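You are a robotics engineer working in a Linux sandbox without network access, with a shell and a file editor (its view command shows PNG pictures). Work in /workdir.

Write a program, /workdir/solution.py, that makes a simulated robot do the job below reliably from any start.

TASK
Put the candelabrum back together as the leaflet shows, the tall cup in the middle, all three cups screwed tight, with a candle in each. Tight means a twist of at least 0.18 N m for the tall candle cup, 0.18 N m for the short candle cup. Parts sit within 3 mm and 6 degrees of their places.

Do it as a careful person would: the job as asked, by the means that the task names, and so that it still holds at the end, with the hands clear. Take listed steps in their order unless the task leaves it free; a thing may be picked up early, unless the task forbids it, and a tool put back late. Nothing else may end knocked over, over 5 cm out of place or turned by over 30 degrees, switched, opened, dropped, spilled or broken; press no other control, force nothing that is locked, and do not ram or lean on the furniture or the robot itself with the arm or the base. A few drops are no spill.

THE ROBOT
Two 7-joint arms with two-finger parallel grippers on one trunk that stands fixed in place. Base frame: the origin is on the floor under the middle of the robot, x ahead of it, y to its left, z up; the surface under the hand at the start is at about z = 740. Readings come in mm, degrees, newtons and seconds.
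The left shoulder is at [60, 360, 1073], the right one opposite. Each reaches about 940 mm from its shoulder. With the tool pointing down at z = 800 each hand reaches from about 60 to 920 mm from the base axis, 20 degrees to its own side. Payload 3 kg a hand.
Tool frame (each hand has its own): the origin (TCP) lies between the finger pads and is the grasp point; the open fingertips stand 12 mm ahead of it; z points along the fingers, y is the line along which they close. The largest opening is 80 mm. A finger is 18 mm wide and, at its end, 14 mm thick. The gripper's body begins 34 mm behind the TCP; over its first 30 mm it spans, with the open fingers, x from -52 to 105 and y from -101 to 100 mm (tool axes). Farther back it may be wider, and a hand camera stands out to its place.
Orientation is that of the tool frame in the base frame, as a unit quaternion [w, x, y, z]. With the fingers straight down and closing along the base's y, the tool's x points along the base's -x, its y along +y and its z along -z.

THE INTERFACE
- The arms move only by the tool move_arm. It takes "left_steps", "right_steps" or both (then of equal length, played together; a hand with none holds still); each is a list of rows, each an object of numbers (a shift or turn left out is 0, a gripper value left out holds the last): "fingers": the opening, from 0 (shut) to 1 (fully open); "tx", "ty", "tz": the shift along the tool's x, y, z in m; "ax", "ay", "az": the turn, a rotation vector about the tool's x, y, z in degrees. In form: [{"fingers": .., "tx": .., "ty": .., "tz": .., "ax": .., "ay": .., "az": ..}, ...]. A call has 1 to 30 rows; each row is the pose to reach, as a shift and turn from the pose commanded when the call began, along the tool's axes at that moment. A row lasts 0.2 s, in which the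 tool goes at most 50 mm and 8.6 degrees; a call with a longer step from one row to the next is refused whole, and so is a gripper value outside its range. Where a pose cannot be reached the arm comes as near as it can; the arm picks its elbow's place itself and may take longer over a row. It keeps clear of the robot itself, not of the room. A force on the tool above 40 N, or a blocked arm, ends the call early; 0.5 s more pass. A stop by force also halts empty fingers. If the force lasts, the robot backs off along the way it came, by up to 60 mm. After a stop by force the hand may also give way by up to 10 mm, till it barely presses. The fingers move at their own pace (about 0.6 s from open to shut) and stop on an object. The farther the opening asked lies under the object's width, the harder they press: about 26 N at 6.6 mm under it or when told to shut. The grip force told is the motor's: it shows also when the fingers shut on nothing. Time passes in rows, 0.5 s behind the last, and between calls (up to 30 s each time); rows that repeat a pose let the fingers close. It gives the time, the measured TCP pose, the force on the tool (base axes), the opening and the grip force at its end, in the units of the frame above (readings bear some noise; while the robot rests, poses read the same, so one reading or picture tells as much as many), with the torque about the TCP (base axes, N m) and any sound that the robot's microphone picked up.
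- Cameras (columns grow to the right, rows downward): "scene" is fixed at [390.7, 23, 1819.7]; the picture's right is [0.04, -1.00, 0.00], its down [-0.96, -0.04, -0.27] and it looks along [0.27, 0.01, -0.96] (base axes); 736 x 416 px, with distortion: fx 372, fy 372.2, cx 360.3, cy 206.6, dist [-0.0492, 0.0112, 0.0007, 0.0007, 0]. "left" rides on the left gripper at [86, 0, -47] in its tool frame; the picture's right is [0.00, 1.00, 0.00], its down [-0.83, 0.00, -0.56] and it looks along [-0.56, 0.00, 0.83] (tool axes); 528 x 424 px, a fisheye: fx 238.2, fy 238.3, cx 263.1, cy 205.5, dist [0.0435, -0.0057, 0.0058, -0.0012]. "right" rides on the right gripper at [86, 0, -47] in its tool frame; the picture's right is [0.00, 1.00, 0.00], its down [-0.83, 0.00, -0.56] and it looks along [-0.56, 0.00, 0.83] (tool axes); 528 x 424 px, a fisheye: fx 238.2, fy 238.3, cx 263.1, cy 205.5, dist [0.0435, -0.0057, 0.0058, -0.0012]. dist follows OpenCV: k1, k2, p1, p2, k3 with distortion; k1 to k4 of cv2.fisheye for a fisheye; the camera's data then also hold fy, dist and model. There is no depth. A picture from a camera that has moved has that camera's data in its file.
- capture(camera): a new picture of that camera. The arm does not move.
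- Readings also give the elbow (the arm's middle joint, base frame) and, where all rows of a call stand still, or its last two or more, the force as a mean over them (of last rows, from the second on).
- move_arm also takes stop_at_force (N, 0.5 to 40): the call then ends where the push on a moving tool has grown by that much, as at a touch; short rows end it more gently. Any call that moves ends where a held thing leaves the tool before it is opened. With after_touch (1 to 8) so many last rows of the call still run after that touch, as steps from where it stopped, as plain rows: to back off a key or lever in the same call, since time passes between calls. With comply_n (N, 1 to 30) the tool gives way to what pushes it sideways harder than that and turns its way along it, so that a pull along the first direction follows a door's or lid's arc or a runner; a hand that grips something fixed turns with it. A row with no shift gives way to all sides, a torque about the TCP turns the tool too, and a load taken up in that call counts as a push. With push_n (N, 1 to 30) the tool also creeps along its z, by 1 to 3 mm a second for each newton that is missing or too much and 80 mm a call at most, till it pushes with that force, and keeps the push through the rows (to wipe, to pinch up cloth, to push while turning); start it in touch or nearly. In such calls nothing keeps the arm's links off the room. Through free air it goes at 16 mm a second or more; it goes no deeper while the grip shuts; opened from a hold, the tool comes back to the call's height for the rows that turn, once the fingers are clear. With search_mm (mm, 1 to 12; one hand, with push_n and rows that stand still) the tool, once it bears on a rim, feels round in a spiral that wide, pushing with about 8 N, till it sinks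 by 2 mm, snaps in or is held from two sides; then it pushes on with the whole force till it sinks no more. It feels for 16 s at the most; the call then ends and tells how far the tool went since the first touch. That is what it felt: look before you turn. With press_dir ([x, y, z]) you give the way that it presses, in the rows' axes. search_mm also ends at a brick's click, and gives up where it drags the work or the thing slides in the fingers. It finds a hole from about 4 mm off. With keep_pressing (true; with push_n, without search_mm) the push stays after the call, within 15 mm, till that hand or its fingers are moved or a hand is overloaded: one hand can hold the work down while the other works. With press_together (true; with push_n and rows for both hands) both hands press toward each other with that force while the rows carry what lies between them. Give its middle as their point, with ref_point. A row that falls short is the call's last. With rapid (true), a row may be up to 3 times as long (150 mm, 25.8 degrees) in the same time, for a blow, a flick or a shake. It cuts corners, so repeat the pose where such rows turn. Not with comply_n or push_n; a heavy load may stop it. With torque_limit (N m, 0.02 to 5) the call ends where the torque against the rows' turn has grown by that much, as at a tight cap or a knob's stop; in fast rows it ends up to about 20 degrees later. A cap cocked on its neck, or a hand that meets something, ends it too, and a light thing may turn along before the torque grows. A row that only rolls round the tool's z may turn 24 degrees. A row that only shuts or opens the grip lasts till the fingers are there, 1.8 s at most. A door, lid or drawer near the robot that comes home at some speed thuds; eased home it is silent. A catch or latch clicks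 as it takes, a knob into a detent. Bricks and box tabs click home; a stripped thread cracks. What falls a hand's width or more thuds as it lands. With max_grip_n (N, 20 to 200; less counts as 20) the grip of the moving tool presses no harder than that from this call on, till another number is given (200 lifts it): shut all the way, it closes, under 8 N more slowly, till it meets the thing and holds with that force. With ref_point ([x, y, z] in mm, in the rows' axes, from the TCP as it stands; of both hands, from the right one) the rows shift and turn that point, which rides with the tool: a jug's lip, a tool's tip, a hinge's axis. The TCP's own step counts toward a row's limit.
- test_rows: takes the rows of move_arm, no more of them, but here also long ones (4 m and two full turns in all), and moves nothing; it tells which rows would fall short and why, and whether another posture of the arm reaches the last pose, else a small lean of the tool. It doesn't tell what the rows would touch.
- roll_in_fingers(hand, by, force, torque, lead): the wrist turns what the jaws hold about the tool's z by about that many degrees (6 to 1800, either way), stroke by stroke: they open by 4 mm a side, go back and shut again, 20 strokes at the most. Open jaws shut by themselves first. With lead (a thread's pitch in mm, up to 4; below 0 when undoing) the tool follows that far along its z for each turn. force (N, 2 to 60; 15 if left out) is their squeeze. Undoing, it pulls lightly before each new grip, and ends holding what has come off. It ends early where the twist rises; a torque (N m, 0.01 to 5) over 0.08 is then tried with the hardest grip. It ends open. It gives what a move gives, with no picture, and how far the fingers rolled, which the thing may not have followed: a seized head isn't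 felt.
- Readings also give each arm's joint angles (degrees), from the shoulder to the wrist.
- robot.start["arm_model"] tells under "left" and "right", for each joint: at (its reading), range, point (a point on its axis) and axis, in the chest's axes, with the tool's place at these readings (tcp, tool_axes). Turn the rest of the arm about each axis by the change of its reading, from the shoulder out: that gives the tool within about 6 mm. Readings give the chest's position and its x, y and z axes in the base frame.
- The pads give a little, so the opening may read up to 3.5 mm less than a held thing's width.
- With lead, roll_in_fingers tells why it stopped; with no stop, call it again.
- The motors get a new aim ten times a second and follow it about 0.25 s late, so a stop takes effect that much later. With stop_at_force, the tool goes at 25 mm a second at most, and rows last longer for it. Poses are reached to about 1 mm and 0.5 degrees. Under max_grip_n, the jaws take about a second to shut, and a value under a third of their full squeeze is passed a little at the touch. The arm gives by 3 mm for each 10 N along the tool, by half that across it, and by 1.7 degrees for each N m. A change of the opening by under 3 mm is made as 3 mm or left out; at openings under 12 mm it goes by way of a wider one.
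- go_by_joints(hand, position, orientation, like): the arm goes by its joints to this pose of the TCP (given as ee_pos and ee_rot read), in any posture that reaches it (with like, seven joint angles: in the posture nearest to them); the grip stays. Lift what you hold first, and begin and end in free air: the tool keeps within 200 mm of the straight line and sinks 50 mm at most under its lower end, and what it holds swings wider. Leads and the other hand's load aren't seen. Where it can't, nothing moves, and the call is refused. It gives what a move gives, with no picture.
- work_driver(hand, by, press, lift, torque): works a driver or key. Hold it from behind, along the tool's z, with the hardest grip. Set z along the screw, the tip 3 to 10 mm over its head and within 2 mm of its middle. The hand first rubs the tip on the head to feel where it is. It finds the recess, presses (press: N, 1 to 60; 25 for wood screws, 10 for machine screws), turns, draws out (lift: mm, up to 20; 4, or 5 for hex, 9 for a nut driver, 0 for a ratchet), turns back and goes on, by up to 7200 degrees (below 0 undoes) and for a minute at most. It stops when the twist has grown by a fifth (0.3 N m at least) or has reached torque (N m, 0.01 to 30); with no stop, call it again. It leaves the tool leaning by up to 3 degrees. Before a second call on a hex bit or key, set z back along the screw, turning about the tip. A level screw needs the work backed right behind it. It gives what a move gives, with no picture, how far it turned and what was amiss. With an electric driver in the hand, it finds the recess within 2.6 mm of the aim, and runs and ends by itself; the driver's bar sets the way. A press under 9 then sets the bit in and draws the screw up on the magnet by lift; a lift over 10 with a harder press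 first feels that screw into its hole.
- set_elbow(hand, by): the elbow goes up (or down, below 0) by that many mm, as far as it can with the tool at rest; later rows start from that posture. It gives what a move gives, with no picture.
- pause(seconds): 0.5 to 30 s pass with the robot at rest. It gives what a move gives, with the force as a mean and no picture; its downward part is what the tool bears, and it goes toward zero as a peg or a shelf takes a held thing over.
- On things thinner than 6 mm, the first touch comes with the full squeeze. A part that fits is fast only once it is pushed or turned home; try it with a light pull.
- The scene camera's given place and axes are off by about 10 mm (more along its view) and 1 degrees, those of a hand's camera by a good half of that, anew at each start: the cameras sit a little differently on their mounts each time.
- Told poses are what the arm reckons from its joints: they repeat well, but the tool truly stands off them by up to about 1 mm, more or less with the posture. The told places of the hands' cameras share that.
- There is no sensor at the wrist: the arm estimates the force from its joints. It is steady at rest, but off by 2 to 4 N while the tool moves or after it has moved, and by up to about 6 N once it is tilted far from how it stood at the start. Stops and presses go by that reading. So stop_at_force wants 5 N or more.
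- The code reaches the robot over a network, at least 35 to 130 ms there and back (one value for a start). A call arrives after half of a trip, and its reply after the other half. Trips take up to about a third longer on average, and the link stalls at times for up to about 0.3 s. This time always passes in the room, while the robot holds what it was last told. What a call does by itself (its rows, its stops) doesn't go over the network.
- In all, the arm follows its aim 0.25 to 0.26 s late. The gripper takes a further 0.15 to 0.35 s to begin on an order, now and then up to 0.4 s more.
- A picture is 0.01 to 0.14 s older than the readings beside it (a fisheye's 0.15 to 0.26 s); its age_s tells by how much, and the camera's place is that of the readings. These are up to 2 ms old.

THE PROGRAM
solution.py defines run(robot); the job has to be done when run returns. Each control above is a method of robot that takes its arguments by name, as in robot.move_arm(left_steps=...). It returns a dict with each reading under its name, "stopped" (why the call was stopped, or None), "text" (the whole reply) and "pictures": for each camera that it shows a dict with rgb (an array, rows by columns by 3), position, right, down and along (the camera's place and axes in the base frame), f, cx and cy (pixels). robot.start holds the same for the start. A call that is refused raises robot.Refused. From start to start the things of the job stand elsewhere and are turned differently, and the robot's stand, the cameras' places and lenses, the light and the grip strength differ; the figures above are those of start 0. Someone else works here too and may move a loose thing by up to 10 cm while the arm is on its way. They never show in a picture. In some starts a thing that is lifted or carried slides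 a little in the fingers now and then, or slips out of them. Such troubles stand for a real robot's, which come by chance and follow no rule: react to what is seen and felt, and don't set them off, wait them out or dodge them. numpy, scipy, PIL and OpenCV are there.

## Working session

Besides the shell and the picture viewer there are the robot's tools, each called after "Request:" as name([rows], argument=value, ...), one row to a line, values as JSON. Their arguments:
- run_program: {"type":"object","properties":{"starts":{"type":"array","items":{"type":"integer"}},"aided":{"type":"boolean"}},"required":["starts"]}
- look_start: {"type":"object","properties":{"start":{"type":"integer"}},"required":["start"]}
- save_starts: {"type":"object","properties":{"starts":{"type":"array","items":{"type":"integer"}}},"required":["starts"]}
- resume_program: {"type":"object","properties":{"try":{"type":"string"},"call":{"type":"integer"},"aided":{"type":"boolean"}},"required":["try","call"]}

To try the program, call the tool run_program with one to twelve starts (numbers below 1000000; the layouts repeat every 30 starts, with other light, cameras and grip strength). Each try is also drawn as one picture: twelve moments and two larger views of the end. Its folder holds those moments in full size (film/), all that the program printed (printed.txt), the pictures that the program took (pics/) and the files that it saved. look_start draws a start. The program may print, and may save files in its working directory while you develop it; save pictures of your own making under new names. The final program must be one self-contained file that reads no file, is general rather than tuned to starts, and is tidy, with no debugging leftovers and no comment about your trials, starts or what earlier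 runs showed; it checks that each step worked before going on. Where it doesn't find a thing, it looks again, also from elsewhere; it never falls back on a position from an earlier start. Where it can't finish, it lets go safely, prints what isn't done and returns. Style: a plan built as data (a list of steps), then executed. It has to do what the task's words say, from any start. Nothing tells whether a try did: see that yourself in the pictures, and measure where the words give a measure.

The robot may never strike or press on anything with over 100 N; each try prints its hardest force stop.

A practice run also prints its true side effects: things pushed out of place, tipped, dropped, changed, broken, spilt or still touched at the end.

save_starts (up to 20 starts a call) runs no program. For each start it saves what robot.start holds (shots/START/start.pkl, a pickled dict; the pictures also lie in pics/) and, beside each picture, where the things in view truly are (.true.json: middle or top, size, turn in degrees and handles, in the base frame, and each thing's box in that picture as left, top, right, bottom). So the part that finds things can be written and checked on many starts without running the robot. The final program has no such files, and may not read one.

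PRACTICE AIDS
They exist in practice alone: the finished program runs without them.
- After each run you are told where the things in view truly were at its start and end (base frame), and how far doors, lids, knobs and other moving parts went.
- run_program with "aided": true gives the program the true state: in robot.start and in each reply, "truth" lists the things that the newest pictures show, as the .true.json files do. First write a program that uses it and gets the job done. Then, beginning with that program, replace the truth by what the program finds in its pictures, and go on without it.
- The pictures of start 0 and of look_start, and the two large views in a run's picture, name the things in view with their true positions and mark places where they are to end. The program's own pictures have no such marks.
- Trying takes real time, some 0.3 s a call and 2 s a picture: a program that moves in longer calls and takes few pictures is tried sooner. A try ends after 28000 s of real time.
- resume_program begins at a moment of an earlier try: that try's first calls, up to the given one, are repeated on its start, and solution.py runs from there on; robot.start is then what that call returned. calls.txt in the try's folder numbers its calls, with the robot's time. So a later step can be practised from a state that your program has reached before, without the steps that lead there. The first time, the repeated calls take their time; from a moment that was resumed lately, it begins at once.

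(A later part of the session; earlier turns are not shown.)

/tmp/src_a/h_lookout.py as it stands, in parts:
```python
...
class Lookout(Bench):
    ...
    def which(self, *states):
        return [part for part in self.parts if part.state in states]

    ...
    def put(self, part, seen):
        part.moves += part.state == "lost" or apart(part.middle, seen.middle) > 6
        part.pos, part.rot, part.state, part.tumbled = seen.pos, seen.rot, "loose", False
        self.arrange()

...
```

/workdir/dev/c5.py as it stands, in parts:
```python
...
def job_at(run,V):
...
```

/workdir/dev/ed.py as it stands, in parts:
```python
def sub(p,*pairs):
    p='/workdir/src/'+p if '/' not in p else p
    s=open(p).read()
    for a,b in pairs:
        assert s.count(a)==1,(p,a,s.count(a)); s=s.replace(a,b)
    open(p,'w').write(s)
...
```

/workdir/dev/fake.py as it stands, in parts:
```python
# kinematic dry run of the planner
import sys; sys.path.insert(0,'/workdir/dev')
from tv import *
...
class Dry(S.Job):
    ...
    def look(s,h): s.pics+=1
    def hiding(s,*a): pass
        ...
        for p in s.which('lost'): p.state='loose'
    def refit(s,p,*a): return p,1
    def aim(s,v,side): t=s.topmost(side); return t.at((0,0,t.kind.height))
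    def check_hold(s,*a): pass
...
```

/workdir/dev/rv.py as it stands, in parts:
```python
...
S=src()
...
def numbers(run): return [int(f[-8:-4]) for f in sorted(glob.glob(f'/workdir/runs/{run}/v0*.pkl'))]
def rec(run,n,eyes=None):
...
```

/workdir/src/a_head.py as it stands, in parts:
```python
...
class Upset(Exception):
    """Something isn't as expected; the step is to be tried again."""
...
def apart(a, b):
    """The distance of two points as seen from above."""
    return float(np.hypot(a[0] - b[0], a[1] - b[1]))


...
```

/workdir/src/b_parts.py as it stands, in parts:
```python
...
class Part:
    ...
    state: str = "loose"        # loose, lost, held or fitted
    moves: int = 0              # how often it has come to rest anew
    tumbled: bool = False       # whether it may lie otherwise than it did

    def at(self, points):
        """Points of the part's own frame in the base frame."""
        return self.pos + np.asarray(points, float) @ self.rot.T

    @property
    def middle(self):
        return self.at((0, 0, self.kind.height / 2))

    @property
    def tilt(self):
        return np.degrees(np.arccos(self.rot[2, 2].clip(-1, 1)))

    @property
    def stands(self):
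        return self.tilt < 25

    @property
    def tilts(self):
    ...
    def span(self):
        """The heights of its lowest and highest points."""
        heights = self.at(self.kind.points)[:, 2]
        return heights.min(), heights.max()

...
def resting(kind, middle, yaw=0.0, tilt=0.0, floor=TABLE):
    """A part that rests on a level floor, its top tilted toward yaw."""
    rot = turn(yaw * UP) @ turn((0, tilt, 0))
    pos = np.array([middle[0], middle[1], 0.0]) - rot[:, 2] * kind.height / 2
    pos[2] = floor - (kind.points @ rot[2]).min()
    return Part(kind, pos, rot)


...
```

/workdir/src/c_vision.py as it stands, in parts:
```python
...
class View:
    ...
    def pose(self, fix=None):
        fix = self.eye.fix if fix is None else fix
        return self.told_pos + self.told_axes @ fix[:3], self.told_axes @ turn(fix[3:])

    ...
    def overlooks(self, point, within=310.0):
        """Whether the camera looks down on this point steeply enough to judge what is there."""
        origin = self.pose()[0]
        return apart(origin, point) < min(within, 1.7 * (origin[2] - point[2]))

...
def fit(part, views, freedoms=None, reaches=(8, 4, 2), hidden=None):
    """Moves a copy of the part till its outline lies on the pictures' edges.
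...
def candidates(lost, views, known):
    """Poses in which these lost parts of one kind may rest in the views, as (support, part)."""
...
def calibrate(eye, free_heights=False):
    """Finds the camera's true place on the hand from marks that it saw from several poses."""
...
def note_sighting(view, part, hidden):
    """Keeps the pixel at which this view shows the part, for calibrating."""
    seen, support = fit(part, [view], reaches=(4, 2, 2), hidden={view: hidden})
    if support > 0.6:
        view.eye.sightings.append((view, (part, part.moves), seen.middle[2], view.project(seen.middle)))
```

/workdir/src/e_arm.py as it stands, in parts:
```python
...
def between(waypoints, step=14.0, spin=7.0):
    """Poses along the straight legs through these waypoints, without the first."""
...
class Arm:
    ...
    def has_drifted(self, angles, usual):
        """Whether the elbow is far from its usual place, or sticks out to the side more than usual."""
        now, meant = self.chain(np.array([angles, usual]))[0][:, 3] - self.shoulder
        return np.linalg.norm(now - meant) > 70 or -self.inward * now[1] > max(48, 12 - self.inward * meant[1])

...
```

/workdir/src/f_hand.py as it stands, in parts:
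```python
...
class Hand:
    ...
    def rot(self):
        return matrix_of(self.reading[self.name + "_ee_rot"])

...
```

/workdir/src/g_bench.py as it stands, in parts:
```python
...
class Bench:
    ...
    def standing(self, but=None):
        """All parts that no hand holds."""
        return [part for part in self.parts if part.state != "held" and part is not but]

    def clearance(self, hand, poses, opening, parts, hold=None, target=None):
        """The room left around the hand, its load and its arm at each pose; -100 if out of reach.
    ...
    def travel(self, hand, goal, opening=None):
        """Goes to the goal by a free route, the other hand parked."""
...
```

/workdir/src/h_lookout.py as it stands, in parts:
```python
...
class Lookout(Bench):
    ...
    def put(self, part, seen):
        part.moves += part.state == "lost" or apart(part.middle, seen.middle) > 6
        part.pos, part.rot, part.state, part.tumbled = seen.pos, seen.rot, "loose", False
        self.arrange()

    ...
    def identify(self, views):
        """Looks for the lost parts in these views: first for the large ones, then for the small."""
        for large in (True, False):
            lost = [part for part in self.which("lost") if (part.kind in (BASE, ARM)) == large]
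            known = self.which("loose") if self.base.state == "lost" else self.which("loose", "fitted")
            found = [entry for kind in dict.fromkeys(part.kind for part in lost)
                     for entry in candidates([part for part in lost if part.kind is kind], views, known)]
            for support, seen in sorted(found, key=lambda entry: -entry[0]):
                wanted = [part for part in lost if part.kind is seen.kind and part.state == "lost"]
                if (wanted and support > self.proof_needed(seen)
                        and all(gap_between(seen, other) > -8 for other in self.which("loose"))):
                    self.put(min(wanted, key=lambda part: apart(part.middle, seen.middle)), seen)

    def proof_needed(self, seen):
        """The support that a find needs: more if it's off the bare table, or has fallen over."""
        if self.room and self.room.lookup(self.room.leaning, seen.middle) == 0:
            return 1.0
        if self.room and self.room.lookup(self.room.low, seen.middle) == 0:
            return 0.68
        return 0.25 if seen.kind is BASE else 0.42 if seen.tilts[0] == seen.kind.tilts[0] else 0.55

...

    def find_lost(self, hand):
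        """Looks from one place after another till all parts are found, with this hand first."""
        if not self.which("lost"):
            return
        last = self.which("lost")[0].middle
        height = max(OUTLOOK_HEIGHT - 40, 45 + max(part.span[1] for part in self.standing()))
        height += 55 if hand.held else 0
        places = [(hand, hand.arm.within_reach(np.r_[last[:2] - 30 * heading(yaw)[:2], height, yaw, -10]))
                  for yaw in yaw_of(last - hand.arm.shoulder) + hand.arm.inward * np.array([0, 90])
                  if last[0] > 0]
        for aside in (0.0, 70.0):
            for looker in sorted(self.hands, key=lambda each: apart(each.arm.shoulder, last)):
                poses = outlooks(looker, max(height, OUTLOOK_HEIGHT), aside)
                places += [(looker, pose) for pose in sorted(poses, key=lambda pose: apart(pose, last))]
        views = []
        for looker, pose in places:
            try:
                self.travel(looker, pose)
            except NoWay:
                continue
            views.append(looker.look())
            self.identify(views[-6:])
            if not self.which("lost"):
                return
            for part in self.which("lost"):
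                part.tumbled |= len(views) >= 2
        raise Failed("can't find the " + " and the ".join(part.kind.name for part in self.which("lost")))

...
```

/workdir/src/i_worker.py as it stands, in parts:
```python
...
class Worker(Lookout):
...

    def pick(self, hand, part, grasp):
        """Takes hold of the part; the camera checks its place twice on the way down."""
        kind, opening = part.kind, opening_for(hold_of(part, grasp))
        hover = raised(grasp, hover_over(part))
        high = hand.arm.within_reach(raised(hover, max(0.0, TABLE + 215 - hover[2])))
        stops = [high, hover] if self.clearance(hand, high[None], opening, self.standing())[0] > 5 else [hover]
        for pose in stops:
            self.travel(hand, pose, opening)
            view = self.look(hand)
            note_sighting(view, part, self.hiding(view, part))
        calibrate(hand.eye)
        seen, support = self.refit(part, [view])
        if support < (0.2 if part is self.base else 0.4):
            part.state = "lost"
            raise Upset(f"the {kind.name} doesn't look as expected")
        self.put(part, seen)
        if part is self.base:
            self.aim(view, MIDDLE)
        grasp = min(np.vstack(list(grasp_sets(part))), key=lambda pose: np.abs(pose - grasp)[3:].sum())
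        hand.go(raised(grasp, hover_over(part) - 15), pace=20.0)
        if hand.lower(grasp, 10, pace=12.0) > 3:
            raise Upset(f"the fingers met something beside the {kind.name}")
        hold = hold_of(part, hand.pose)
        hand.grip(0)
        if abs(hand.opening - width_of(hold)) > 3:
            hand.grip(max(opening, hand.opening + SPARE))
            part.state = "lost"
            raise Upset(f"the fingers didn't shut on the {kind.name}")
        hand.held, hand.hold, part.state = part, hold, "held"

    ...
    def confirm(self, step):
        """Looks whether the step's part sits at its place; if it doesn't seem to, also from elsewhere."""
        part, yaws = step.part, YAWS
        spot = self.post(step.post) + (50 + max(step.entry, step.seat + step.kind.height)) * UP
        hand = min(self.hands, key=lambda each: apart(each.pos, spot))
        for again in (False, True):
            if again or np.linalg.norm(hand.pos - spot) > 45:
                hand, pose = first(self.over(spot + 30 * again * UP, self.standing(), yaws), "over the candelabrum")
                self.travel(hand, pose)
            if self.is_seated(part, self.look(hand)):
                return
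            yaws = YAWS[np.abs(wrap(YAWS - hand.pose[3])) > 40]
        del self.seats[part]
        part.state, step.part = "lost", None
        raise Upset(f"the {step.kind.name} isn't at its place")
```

```bash
cd /workdir; sed -n 34,62p runs/017_start13/log.txt | cut -c1-200; cat > /tmp/a.py <<'E'
from c5 import *
run='017_start13'
for n in numbers(run):
    if not 60<n<125: continue
    V=rec(run,n); J,h=job_at(run,V)
    for k,name in ((S.BALL,'ruby glass ball'),(S.SPOOL,'spool neck')):
        p=next(p for p in J.parts if p.kind is k); t=[t for t in V.truth if t['name']==name]
        if not t or t[0]['centre'][2]>770 or not V.overlooks(np.array(t[0]['centre'])): continue
        p.state='lost'; p.tumbled=True
        c=[(round(s,2),round(q.tilt)) for s,q in S.candidates([p],[V],J.which('loose','fitted')) if S.apart(q.middle,t[0]['centre'])<12]
        print(n,name,round(np.linalg.norm(V.pose()[0]-t[0]['centre'])),t[0]['tilt'],sorted(c)[::-1])
E
/tmp/py /tmp/a.py
```

```text
[58 t=128]    aim view 0 -> [583.4, 214.0, 919.0]
[60 t=134]    lower [583.4, 214.0, 889.6, 59.4, 0.2] 6 -> 0.40
[63 t=137]    is_seated fluted stem@[583.4, 214.0, 795.0] view -> True
[63 t=137] pick left ruby glass ball@[560.3, 367.9, 740.0] [560.3, 367.9, 757.0, 45.0, 0.0]
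[69 t=147]    lower [560.1, 368.3, 757.0, 45.0, 0.0] 10 -> 0.60
[70 t=149] mount left put the ruby glass ball (middle) [583.3, 213.8, 936.6, 44.4, 0.0]
[71 t=150]   !! mount Dropped the ruby glass ball slipped out of the fingers
[74 t=155]    put lost ruby glass ball@[560.0, 368.1, 740.0] -> ruby glass ball@[559.8, 372.8, 746.3] [ 0.14 -0.57  0.81]
[74 t=155] pick left beaded collar@[493.8, 375.9, 740.0] [493.8, 375.9, 753.5, 15.0, 0.0]
[82 t=169]    lower [494.1, 376.6, 753.5, 15.0, 0.0] 10 -> 0.30
[83 t=171] put_down left
[85 t=175]    hold changed beaded collar@[0.1, 0.0, 13.8] beaded collar@[0.1, -0.1, 13.8] [ 0. -0.  0.]
[87 t=178]    lower [420.2, 120.2, 751.3, 15.0, -0.2] 5 -> 2.60
[89 t=181] pick left spool neck@[445.5, 240.0, 740.0] [445.5, 240.0, 756.0, 15.0, 0.0]
[95 t=193]    lower [445.0, 240.3, 756.0, 15.0, 0.0] 10 -> -0.30
[96 t=194] put_down left
[97 t=196]   !! put_down Dropped the spool neck slipped out of the fingers
[100 t=200]    put lost spool neck@[427.1, 232.5, 740.0] -> spool neck@[442.4, 248.8, 740.0] [0. 0. 1.]
[100 t=200] pick left spool neck@[442.4, 248.8, 740.0] [442.4, 248.8, 756.0, -15.0, 0.0]
[106 t=211]    lower [442.4, 249.0, 756.0, -15.0, 0.0] 10 -> -0.10
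[107 t=212] put_down left
[109 t=215]    hold changed spool neck@[0.7, 0.0, 15.9] spool neck@[0.7, -0.3, 15.9] [-0.  0.  0.]
[111 t=218]    lower [400.7, 220.1, 753.4, -15.0, 0.1] 5 -> 2.50
[113 t=220] pick left cross arm@[776.4, 298.9, 740.0] [776.4, 298.9, 753.5, -45.1, 0.0]
[119 t=234]    lower [776.3, 299.4, 753.5, -45.2, 0.0] 10 -> 0.00
[120 t=236] put_down left
[125 t=250]    lower [379.9, -199.9, 751.0, -45.0, 0.3] 5 -> 2.10
[127 t=254] pick left spool neck@[400.6, 219.7, 740.0] [400.6, 219.7, 756.0, -45.0, 0.0]
[133 t=266]    lower [400.6, 219.5, 756.0, -45.0, 0.0] 10 -> 0.00
63 ruby glass ball 371 0 [(0.93, 0), (0.89, 90), (0.89, 90), (0.84, 54), (0.81, 54)]
63 spool neck 326 0 [(0.99, 0), (0.74, 90), (0.74, 90)]
65 ruby glass ball 268 0 [(0.85, 0), (0.83, 54), (0.83, 54), (0.6, 90), (0.6, 90)]
65 spool neck 271 0 []
67 ruby glass ball 130 0 [(0.88, 0), (0.55, 90), (0.52, 54), (0.44, 90), (0.34, 54)]
67 spool neck 129 0 []
74 ruby glass ball 322 0 [(0.82, 54), (0.79, 54), (0.78, 0), (0.58, 90), (0.58, 90)]
74 spool neck 333 0 [(0.86, 0), (0.66, 90), (0.66, 90)]
78 ruby glass ball 296 0 [(0.92, 0), (0.89, 54), (0.85, 90), (0.85, 90), (0.85, 54)]
78 spool neck 284 0 [(0.94, 0), (0.68, 90), (0.68, 90)]
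80 spool neck 153 0 []
91 ruby glass ball 356 0 [(0.93, 0), (0.9, 90), (0.9, 90), (0.9, 54), (0.86, 54)]
91 spool neck 272 0 [(0.99, 0), (0.63, 90), (0.63, 90)]
93 spool neck 132 0 [(0.93, 0), (0.59, 90), (0.53, 90)]
100 ruby glass ball 394 0 [(0.95, 0), (0.92, 54), (0.91, 54), (0.9, 90), (0.9, 90)]
100 spool neck 327 0 [(0.98, 0), (0.71, 90), (0.71, 90)]
102 ruby glass ball 338 0 [(0.96, 0), (0.91, 54), (0.9, 54), (0.83, 90), (0.83, 90)]
102 spool neck 272 0 [(0.98, 0), (0.65, 90), (0.65, 90)]
104 spool neck 131 0 [(0.95, 0), (0.6, 90), (0.55, 90)]
115 ruby glass ball 295 0 []
117 ruby glass ball 179 0 []
```

```bash
cd /workdir; cat > /tmp/e.py <<'E'
import sys; sys.path.insert(0,'/workdir/dev')
from ed import *
sub('h_lookout.py',('''        part.pos, part.rot, part.state, part.tumbled = seen.pos, seen.rot, "loose", False
''','''        part.pos, part.rot, part.state = seen.pos, seen.rot, "loose"
'''),
('''            for support, seen in sorted(found, key=lambda entry: -entry[0]):''',
'''            for support, seen in sorted(found, key=lambda entry: -entry[0] - 0.07 * entry[1].as_usual):'''),
('''0.42 if seen.tilts[0] == seen.kind.tilts[0] else 0.55''','''0.42 if seen.as_usual else 0.55'''),
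('''    def find_lost(self, hand):''','''    def examine(self, part, view):
        """Takes a part's pose from a close picture; one that may have fallen over is tried in all poses."""
        guesses = [part] + [resting(part.kind, part.middle, yaw, tilt, part.span[0]) for tilt in part.kind.tilts
                            for yaw in range(0, 360, 45 if tilt else 360) if part.tumbled]
        hidden, axis = {view: self.hiding(view, part)}, part.rot[:, 2]
        seen, support = max((fit(guess, [view], reaches=(5, 3, 2), hidden=hidden) for guess in guesses),
                            key=lambda entry: entry[1] + 0.04 * (entry[0].rot[:, 2] @ axis > 0.9))
        if support < (0.2 if part is self.base else 0.4):
            part.state, part.tumbled = "lost", part.moves > 1
            raise Upset(f"the {part.kind.name} doesn't look as expected")
        self.put(part, seen)
        part.tumbled = False
        if seen.rot[:, 2] @ axis < 0.95:
            raise Upset(f"the {part.kind.name} lies otherwise than it seemed to")

    def find_lost(self, hand):'''))
sub('b_parts.py',('''    @property
    def tilts(self):''','''    @property
    def as_usual(self):
        return abs(self.tilt - self.kind.tilts[0]) < 10

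    @property
    def tilts(self):'''))
between('i_worker.py','        seen, support = self.refit(part, [view])\n','        if part is self.base:\n            self.aim','        self.examine(part, view)\n')
between('i_worker.py','        stops = [high, hover]','        calibrate(hand.eye)','''        if self.clearance(hand, high[None], opening, self.standing())[0] > 5:
            with suppress(NoWay):
                self.sight(hand, part, high, opening)
        view = self.sight(hand, part, hover, opening)
''')
sub('i_worker.py',('''    def pick(self, hand, part, grasp):''','''    def sight(self, hand, part, pose, opening):
        """Goes to the pose and takes a picture of the part."""
        self.travel(hand, pose, opening)
        view = self.look(hand)
        if not part.tumbled:
            note_sighting(view, part, self.hiding(view, part))
        return view

    def pick(self, hand, part, grasp):'''),
('''        part.state, step.part = "lost", None''','''        part.state, part.tumbled, step.part = "lost", True, None'''))
sub('e_arm.py',('np.linalg.norm(now - meant) > 70','np.linalg.norm(now - meant) > 45'))
sub('/workdir/dev/fake.py',('    def refit(s,p,*a): return p,1\n','    def examine(s,p,*a): pass\n'))
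E
python /tmp/e.py; cat > /tmp/a.py <<'E'
from c5 import *
V=rec('017_start13',67); J,h=job_at('017_start13',V); p=next(p for p in J.parts if p.kind is S.BALL)
q=S.resting(S.BALL,p.middle+(2,1,0),70,54); p.pos,p.rot,p.tumbled=q.pos,q.rot,True
try: J.examine(p,V)
except S.Upset as e: print(e)
print(p.pos,p.tilt)
E
/tmp/py /tmp/a.py; N=3 dev/dry.sh 26 8;  python dev/build.py dev/spy.py dev/run_spy.py; cp -r src /tmp/src_020
(N=3 dev/dry.sh 17 18 20 21 22 23 24 25 27 28 29 > out/dry_a.txt 2>&1 &)
```

```text
the ruby glass ball lies otherwise than it seemed to
[560.1  368.46 740.  ] 0.0
26 ok t=823 calls=295 pics=71 resets=14 cpu=43 worst=(42, 1, [883.0, 136.0, 761.0, 171.0, -24.0]) swing=-90
     L:bell/12 L:flut L:ruby L:bead L:cros L:spoo L:drip L:tall/-24 _ R:tall/24 v L:tall L:drip L:drip L:shor R:shor/12 L:cand L:cand L:cand/-30
8 ok t=836 calls=315 pics=80 resets=12 cpu=142 worst=(-6, 3, [858.0, 119.0, 756.0, -45.0, 24.0]) swing=-112
     L:marb ->[-30.   0.] L:bell L:flut L:ruby L:bead L:cand v L:drip/24 v L:cros L:spoo L:drip L:tall/12 _ L:tall/24 v L:tall L:drip L:drip L:shor/12 L:shor L:cand/12 L:cand R:cand/12
```

Request:
run_program(starts=[49,35,41,56], aided=true)

```text
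start 49: the program ran to its end; ended at 962 s after 407 calls; force stops 0; side effects: none; picture: runs/020_start49/film.png
truly, at the start (base frame, mm): marble base middle [605.0, 199.0, 829.0], turned -74.0 degrees; bell foot middle [382.0, 280.0, 750.0], turned -179.0 degrees; fluted stem middle [607.0, 326.0, 760.0], turned 169.0 degrees; ruby glass ball middle [721.0, 344.0, 754.0], turned 8.0 degrees; beaded collar middle [401.0, 520.0, 745.0], turned -30.0 degrees; cross arm middle [780.0, 377.0, 753.0], turned 85.0 degrees; spool neck middle [669.0, 393.0, 749.0], turned 2.0 degrees; drip pan middle [456.0, 187.0, 745.0], turned 170.0 degrees; dinner candle middle [729.0, 122.0, 773.0], turned -125.0 degrees; drip pan middle [530.0, -256.0, 745.0], turned -43.0 degrees; dinner candle middle [548.0, -140.0, 773.0], turned -12.0 degrees; drip pan middle [656.0, -150.0, 745.0], turned -86.0 degrees; dinner candle middle [822.0, -227.0, 773.0], turned 95.0 degrees; tall candle cup middle [811.0, 205.0, 755.0], turned 114.0 degrees; short candle cup middle [657.0, -39.0, 758.0], turned -3.0 degrees; short candle cup middle [911.0, -124.0, 758.0], turned -28.0 degrees
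truly, at the end (base frame, mm): marble base middle [605.0, 198.0, 829.0], turned -75.0 degrees; bell foot middle [605.0, 198.0, 785.0], turned 179.0 degrees; fluted stem middle [605.0, 198.0, 815.0], turned 167.0 degrees; ruby glass ball middle [605.0, 198.0, 849.0], turned 5.0 degrees; beaded collar middle [605.0, 198.0, 868.0], turned 27.0 degrees; cross arm middle [605.0, 198.0, 886.0], turned 72.0 degrees; spool neck middle [604.0, 198.0, 894.0], turned 0.0 degrees; drip pan middle [605.0, 198.0, 908.0], turned 165.0 degrees; dinner candle middle [578.0, 116.0, 939.0], turned -126.0 degrees; drip pan middle [631.0, 279.0, 890.0], turned -164.0 degrees; dinner candle middle [631.0, 279.0, 939.0], turned -14.0 degrees; drip pan middle [578.0, 117.0, 890.0], turned 2.0 degrees; dinner candle middle [605.0, 197.0, 966.0], turned 92.0 degrees; tall candle cup middle [605.0, 198.0, 929.0], turned 97.0 degrees; short candle cup middle [631.0, 279.0, 907.0], turned -27.0 degrees; short candle cup middle [579.0, 117.0, 907.0], turned -66.0 degrees
The candelabrum is put together.
calls 407 t 962.3 real 2350

start 35: the program ran to its end; ended at 902 s after 382 calls; force stops 0; side effects: none; picture: runs/020_start35/film.png
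truly, at the start (base frame, mm): marble base middle [583.0, 273.0, 829.0], turned -168.0 degrees; bell foot middle [687.0, 533.0, 750.0], turned 160.0 degrees; fluted stem middle [564.0, 571.0, 760.0], turned -22.0 degrees; ruby glass ball middle [561.0, 415.0, 754.0], turned 53.0 degrees; beaded collar middle [443.0, 437.0, 745.0], turned -35.0 degrees; cross arm middle [756.0, 372.0, 753.0], turned -119.0 degrees; spool neck middle [438.0, 525.0, 749.0], turned -170.0 degrees; drip pan middle [525.0, -66.0, 745.0], turned -114.0 degrees; dinner candle middle [575.0, 141.0, 773.0], turned -23.0 degrees; drip pan middle [852.0, 15.0, 745.0], turned 128.0 degrees; dinner candle middle [659.0, -29.0, 773.0], turned 126.0 degrees; drip pan middle [750.0, 224.0, 745.0], turned -94.0 degrees; dinner candle middle [787.0, -120.0, 773.0], turned 130.0 degrees; tall candle cup middle [493.0, 22.0, 755.0], turned -43.0 degrees; short candle cup middle [493.0, 141.0, 758.0], turned -152.0 degrees; short candle cup middle [670.0, -117.0, 758.0], turned 138.0 degrees
truly, at the end (base frame, mm): marble base middle [583.0, 273.0, 829.0], turned -168.0 degrees; bell foot middle [583.0, 274.0, 785.0], turned 151.0 degrees; fluted stem middle [583.0, 273.0, 815.0], turned -31.0 degrees; ruby glass ball middle [583.0, 273.0, 849.0], turned 43.0 degrees; beaded collar middle [583.0, 273.0, 868.0], turned -45.0 degrees; cross arm middle [583.0, 274.0, 886.0], turned -115.0 degrees; drip pan middle [547.0, 197.0, 890.0], turned 25.0 degrees; dinner candle middle [547.0, 197.0, 939.0], turned -19.0 degrees; drip pan middle [619.0, 350.0, 890.0], turned -4.0 degrees; dinner candle middle [619.0, 351.0, 939.0], turned 129.0 degrees; drip pan middle [583.0, 274.0, 908.0], turned -89.0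 degrees; dinner candle middle [583.0, 274.0, 966.0], turned -150.0 degrees; tall candle cup middle [583.0, 273.0, 929.0], turned 173.0 degrees; short candle cup middle [619.0, 351.0, 907.0], turned 136.0 degrees; short candle cup middle [547.0, 197.0, 907.0], turned 93.0 degrees; dial bridge middle [610.0, -510.0, 830.0], turned -90.0 degrees
Trying again: the tall candle cup doesn't look as expected.
The candelabrum is put together.
calls 382 t 901.7 real 2237

start 41: the program ran to its end; ended at 934 s after 405 calls; force stops 0; side effects: none; picture: runs/020_start41/film.png
truly, at the start (base frame, mm): marble base middle [802.0, 192.0, 829.0], turned 67.0 degrees; bell foot middle [800.0, 382.0, 750.0], turned -151.0 degrees; fluted stem middle [682.0, 339.0, 760.0], turned 39.0 degrees; ruby glass ball middle [635.0, 238.0, 754.0], turned -143.0 degrees; beaded collar middle [688.0, 406.0, 745.0], turned -15.0 degrees; cross arm middle [523.0, 375.0, 753.0], turned 2.0 degrees; spool neck middle [908.0, 394.0, 749.0], turned 44.0 degrees; drip pan middle [506.0, 144.0, 745.0], turned 177.0 degrees; dinner candle middle [674.0, 130.0, 773.0], turned 4.0 degrees; drip pan middle [626.0, -43.0, 745.0], turned 116.0 degrees; dinner candle middle [921.0, 130.0, 773.0], turned 86.0 degrees; drip pan middle [493.0, 51.0, 745.0], turned -157.0 degrees; dinner candle middle [621.0, -226.0, 773.0], turned -5.0 degrees; tall candle cup middle [649.0, 38.0, 755.0], turned 110.0 degrees; short candle cup middle [776.0, -1.0, 758.0], turned -75.0 degrees; short candle cup middle [548.0, -189.0, 758.0], turned -120.0 degrees
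truly, at the end (base frame, mm): marble base middle [803.0, 251.0, 829.0], turned 69.0 degrees; bell foot middle [803.0, 251.0, 785.0], turned -160.0 degrees; fluted stem middle [804.0, 251.0, 815.0], turned 30.0 degrees; ruby glass ball middle [804.0, 251.0, 849.0], turned -137.0 degrees; beaded collar middle [804.0, 251.0, 868.0], turned -24.0 degrees; cross arm middle [803.0, 251.0, 886.0], turned 80.0 degrees; spool neck middle [803.0, 251.0, 894.0], turned 65.0 degrees; drip pan middle [803.0, 251.0, 908.0], turned 167.0 degrees; dinner candle middle [789.0, 166.0, 939.0], turned -6.0 degrees; drip pan middle [790.0, 167.0, 890.0], turned -178.0 degrees; dinner candle middle [818.0, 335.0, 939.0], turned 137.0 degrees; drip pan middle [818.0, 334.0, 890.0], turned 89.0 degrees; dinner candle middle [803.0, 251.0, 966.0], turned -15.0 degrees; tall candle cup middle [803.0, 251.0, 929.0], turned 63.0 degrees; short candle cup middle [817.0, 334.0, 907.0], turned -86.0 degrees; short candle cup middle [789.0, 167.0, 907.0], turned -133.0 degrees
The candelabrum is put together.
calls 405 t 933.7 real 2285

start 56: the program ran to its end; ended at 459 s after 226 calls; force stops 0; side effects: none; picture: runs/020_start56/film.png
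truly, at the start (base frame, mm): marble base middle [602.0, 358.0, 829.0], turned 60.0 degrees; bell foot middle [880.0, 382.0, 750.0], turned -167.0 degrees; fluted stem middle [799.0, 357.0, 760.0], turned 8.0 degrees; ruby glass ball middle [683.0, 176.0, 754.0], turned -174.0 degrees; beaded collar middle [655.0, 42.0, 745.0], turned 106.0 degrees; cross arm middle [838.0, 474.0, 753.0], turned 176.0 degrees; spool neck middle [800.0, 215.0, 749.0], turned 49.0 degrees; drip pan middle [562.0, 2.0, 745.0], turned 108.0 degrees; dinner candle middle [729.0, -71.0, 773.0], turned 66.0 degrees; drip pan middle [733.0, -8.0, 745.0], turned 153.0 degrees; dinner candle middle [767.0, 175.0, 773.0], turned 94.0 degrees; drip pan middle [557.0, -150.0, 745.0], turned 10.0 degrees; dinner candle middle [780.0, -129.0, 773.0], turned 44.0 degrees; tall candle cup middle [872.0, 138.0, 755.0], turned 171.0 degrees; short candle cup middle [729.0, 94.0, 758.0], turned -164.0 degrees; short candle cup middle [640.0, -259.0, 758.0], turned 20.0 degrees
truly, at the end (base frame, mm): marble base middle [602.0, 358.0, 829.0], turned 60.0 degrees; bell foot middle [603.0, 358.0, 785.0], turned -161.0 degrees; fluted stem middle [602.0, 358.0, 815.0], turned 14.0 degrees; ruby glass ball middle [602.0, 357.0, 849.0], turned -174.0 degrees; beaded collar middle [602.0, 358.0, 868.0], turned 106.0 degrees; cross arm middle [602.0, 357.0, 886.0], turned -91.0 degrees; spool neck middle [603.0, 358.0, 894.0], turned 93.0 degrees; drip pan middle [602.0, 358.0, 908.0], turned 168.0 degrees; dinner candle middle [729.0, -71.0, 773.0], turned 66.0 degrees; drip pan middle [733.0, -8.0, 745.0], turned 153.0 degrees; dinner candle middle [767.0, 175.0, 773.0], turned 94.0 degrees; drip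 pan middle [557.0, -150.0, 745.0], turned 10.0 degrees; dinner candle middle [780.0, -129.0, 773.0], turned 44.0 degrees; tall candle cup middle [895.0, 126.0, 755.0], turned -122.0 degrees; short candle cup middle [729.0, 94.0, 758.0], turned -164.0 degrees; short candle cup middle [640.0, -259.0, 758.0], turned 20.0 degrees
Trying again: the cross arm doesn't go onto its post.
Trying again: the drip pan slipped out of the fingers.
Trying again: the drip pan isn't where it was.
Trying again: the left hand was stopped on its way: stopped in row 4 (left hand): the held thing left the tool; the commanded pose is now the measured one.
Trying again: no hand can get at the tall candle cup.
Gave up: no hand can get at the tall candle cup. Not done: put the tall candle cup (middle); tighten the tall candle cup (middle); put the drip pan (side); put the drip pan (side); put the short candle cup (side); tighten the short candle cup (side); put the short candle cup (side); tighten the short candle cup (side); put the candle (side); put the candle (side); put the candle (middle).
calls 226 t 459.2 real 931
```

```bash
cd /workdir; ls; wc -l src/*.py; ls runs | tail -20; cat out/dry_a.txt | tail -80
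```

```text
dev
out
pics
runs
shots
solution.py
src
start0
   91 src/a_head.py
  146 src/b_parts.py
  432 src/c_vision.py
   63 src/d_room.py
  139 src/e_arm.py
  132 src/f_hand.py
  205 src/g_bench.py
  284 src/h_lookout.py
  270 src/i_worker.py
  246 src/j_plan.py
 2008 total
017_start10
017_start13
017_start25
018_start14
018_start17
018_start18
018_start19
018_start21
018_start22
018_start23
018_start24
018_start28
018_start4
018_start6
018_start8
019_start19
020_start35
020_start41
020_start49
020_start56
17 ok t=795 calls=285 pics=72 resets=11 cpu=45 worst=(10, 1, [605.0, 10.0, 754.0, -30.0, 0.0]) swing=-107
     L:bell L:flut L:ruby L:bead L:cros L:spoo/12 L:drip L:tall _ R:tall/24 v L:tall L:drip L:drip L:shor R:shor/12 L:cand L:cand L:cand
      2    JOINT LIMIT left [ 21.5  21.4  15.1 150.  -30.7  10.8 125.8] [361.  79. 767.  60.   0.]
18 ok t=830 calls=298 pics=72 resets=15 cpu=44 worst=(34, 0, [672.0, 47.0, 755.0, -75.0, -12.0]) swing=-91
     L:bell L:flut L:ruby L:bead L:cros L:spoo L:drip/-12 R:tall/24 v L:tall L:drip L:drip L:shor R:shor/-35 v L:shor L:cand L:cand R:cand/24
20 ok t=829 calls=301 pics=75 resets=13 cpu=48 worst=(32, 3, [814.0, 499.0, 754.0, 46.0, 0.0]) swing=-91
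     L:bell L:flut L:ruby/12 L:bead L:cros L:spoo L:drip L:tall _ R:tall/24 v L:tall L:drip L:drip L:shor L:shor L:cand L:cand R:cand/-35 v L:cand
21 ok t=864 calls=320 pics=81 resets=12 cpu=146 worst=(16, 1, [661.0, 42.0, 794.0, 75.0, -0.0]) swing=-153
     L:bell L:flut L:ruby/12 L:bead/-47 v L:bead L:cand/-35 v L:cros L:spoo L:drip/12 L:tall/-24E _ L:tall/24 v L:tall L:drip L:drip L:shor L:shor L:cand L:cand R:cand/-47 v L:cand
22 ok t=780 calls=278 pics=72 resets=8 cpu=84 worst=(6, 3, [795.0, 244.0, 755.0, -120.0, 12.0]) swing=-101
     L:bell L:flut L:ruby L:bead/12 L:cros L:spoo L:drip/12 L:tall/12 _ R:tall/24 v L:tall L:drip/12 L:drip L:shor L:shor L:cand L:cand L:cand
23 ok t=760 calls=267 pics=69 resets=7 cpu=31 worst=(17, 1, [766.0, 232.0, 754.0, -30.0, 0.0]) swing=-104
     L:bell L:flut L:ruby L:bead L:cros L:spoo L:drip L:tall/24 v L:tall L:drip L:drip/12 L:shor R:shor L:cand L:cand L:cand
24 ok t=762 calls=268 pics=72 resets=3 cpu=40 worst=(55, 0, [513.0, 513.0, 995.0, 45.0, 0.0]) swing=-91
     L:bell L:flut L:ruby L:bead L:cros L:spoo L:drip/12 L:tall _ L:tall/24 v L:tall L:drip L:drip L:shor L:shor L:cand/12 L:cand L:cand
25 ok t=759 calls=269 pics=71 resets=5 cpu=36 worst=(42, 8, [448.0, 344.0, 1100.0, -4.0, 2.0]) swing=-109
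     L:marb/12 ->[-60.   0.] L:bell L:flut/24 L:ruby L:bead L:cros L:spoo L:drip L:tall/24 v L:tall L:drip L:drip L:shor R:shor L:cand L:cand L:cand/12
27 ok t=794 calls=286 pics=69 resets=15 cpu=33 worst=(26, 1, [571.0, 556.0, 756.0, 75.0, 12.0]) swing=-115
     L:bell L:flut L:ruby L:bead L:cros L:spoo/12 L:drip R:tall/24 v L:tall L:drip L:drip L:shor L:shor L:cand/12 L:cand R:cand/-30
28 ok t=769 calls=275 pics=72 resets=7 cpu=40 worst=(5, 2, [719.0, 322.0, 794.0, -150.0, 12.0]) swing=-100
     L:bell L:flut L:ruby L:bead L:cros L:spoo L:drip/12 L:tall/12E _ L:tall/24 v L:tall L:drip L:drip L:shor L:shor L:cand/12 L:cand L:cand/24
29 ok t=796 calls=281 pics=72 resets=8 cpu=45 worst=(16, 1, [671.0, 34.0, 794.0, 60.0, 0.0]) swing=-140
     L:bell/12 L:flut L:ruby L:bead L:cros L:spoo/12 L:drip R:tall/20 v L:tall L:drip L:drip L:shor R:shor/-35 v L:shor L:cand L:cand/24 L:cand
```

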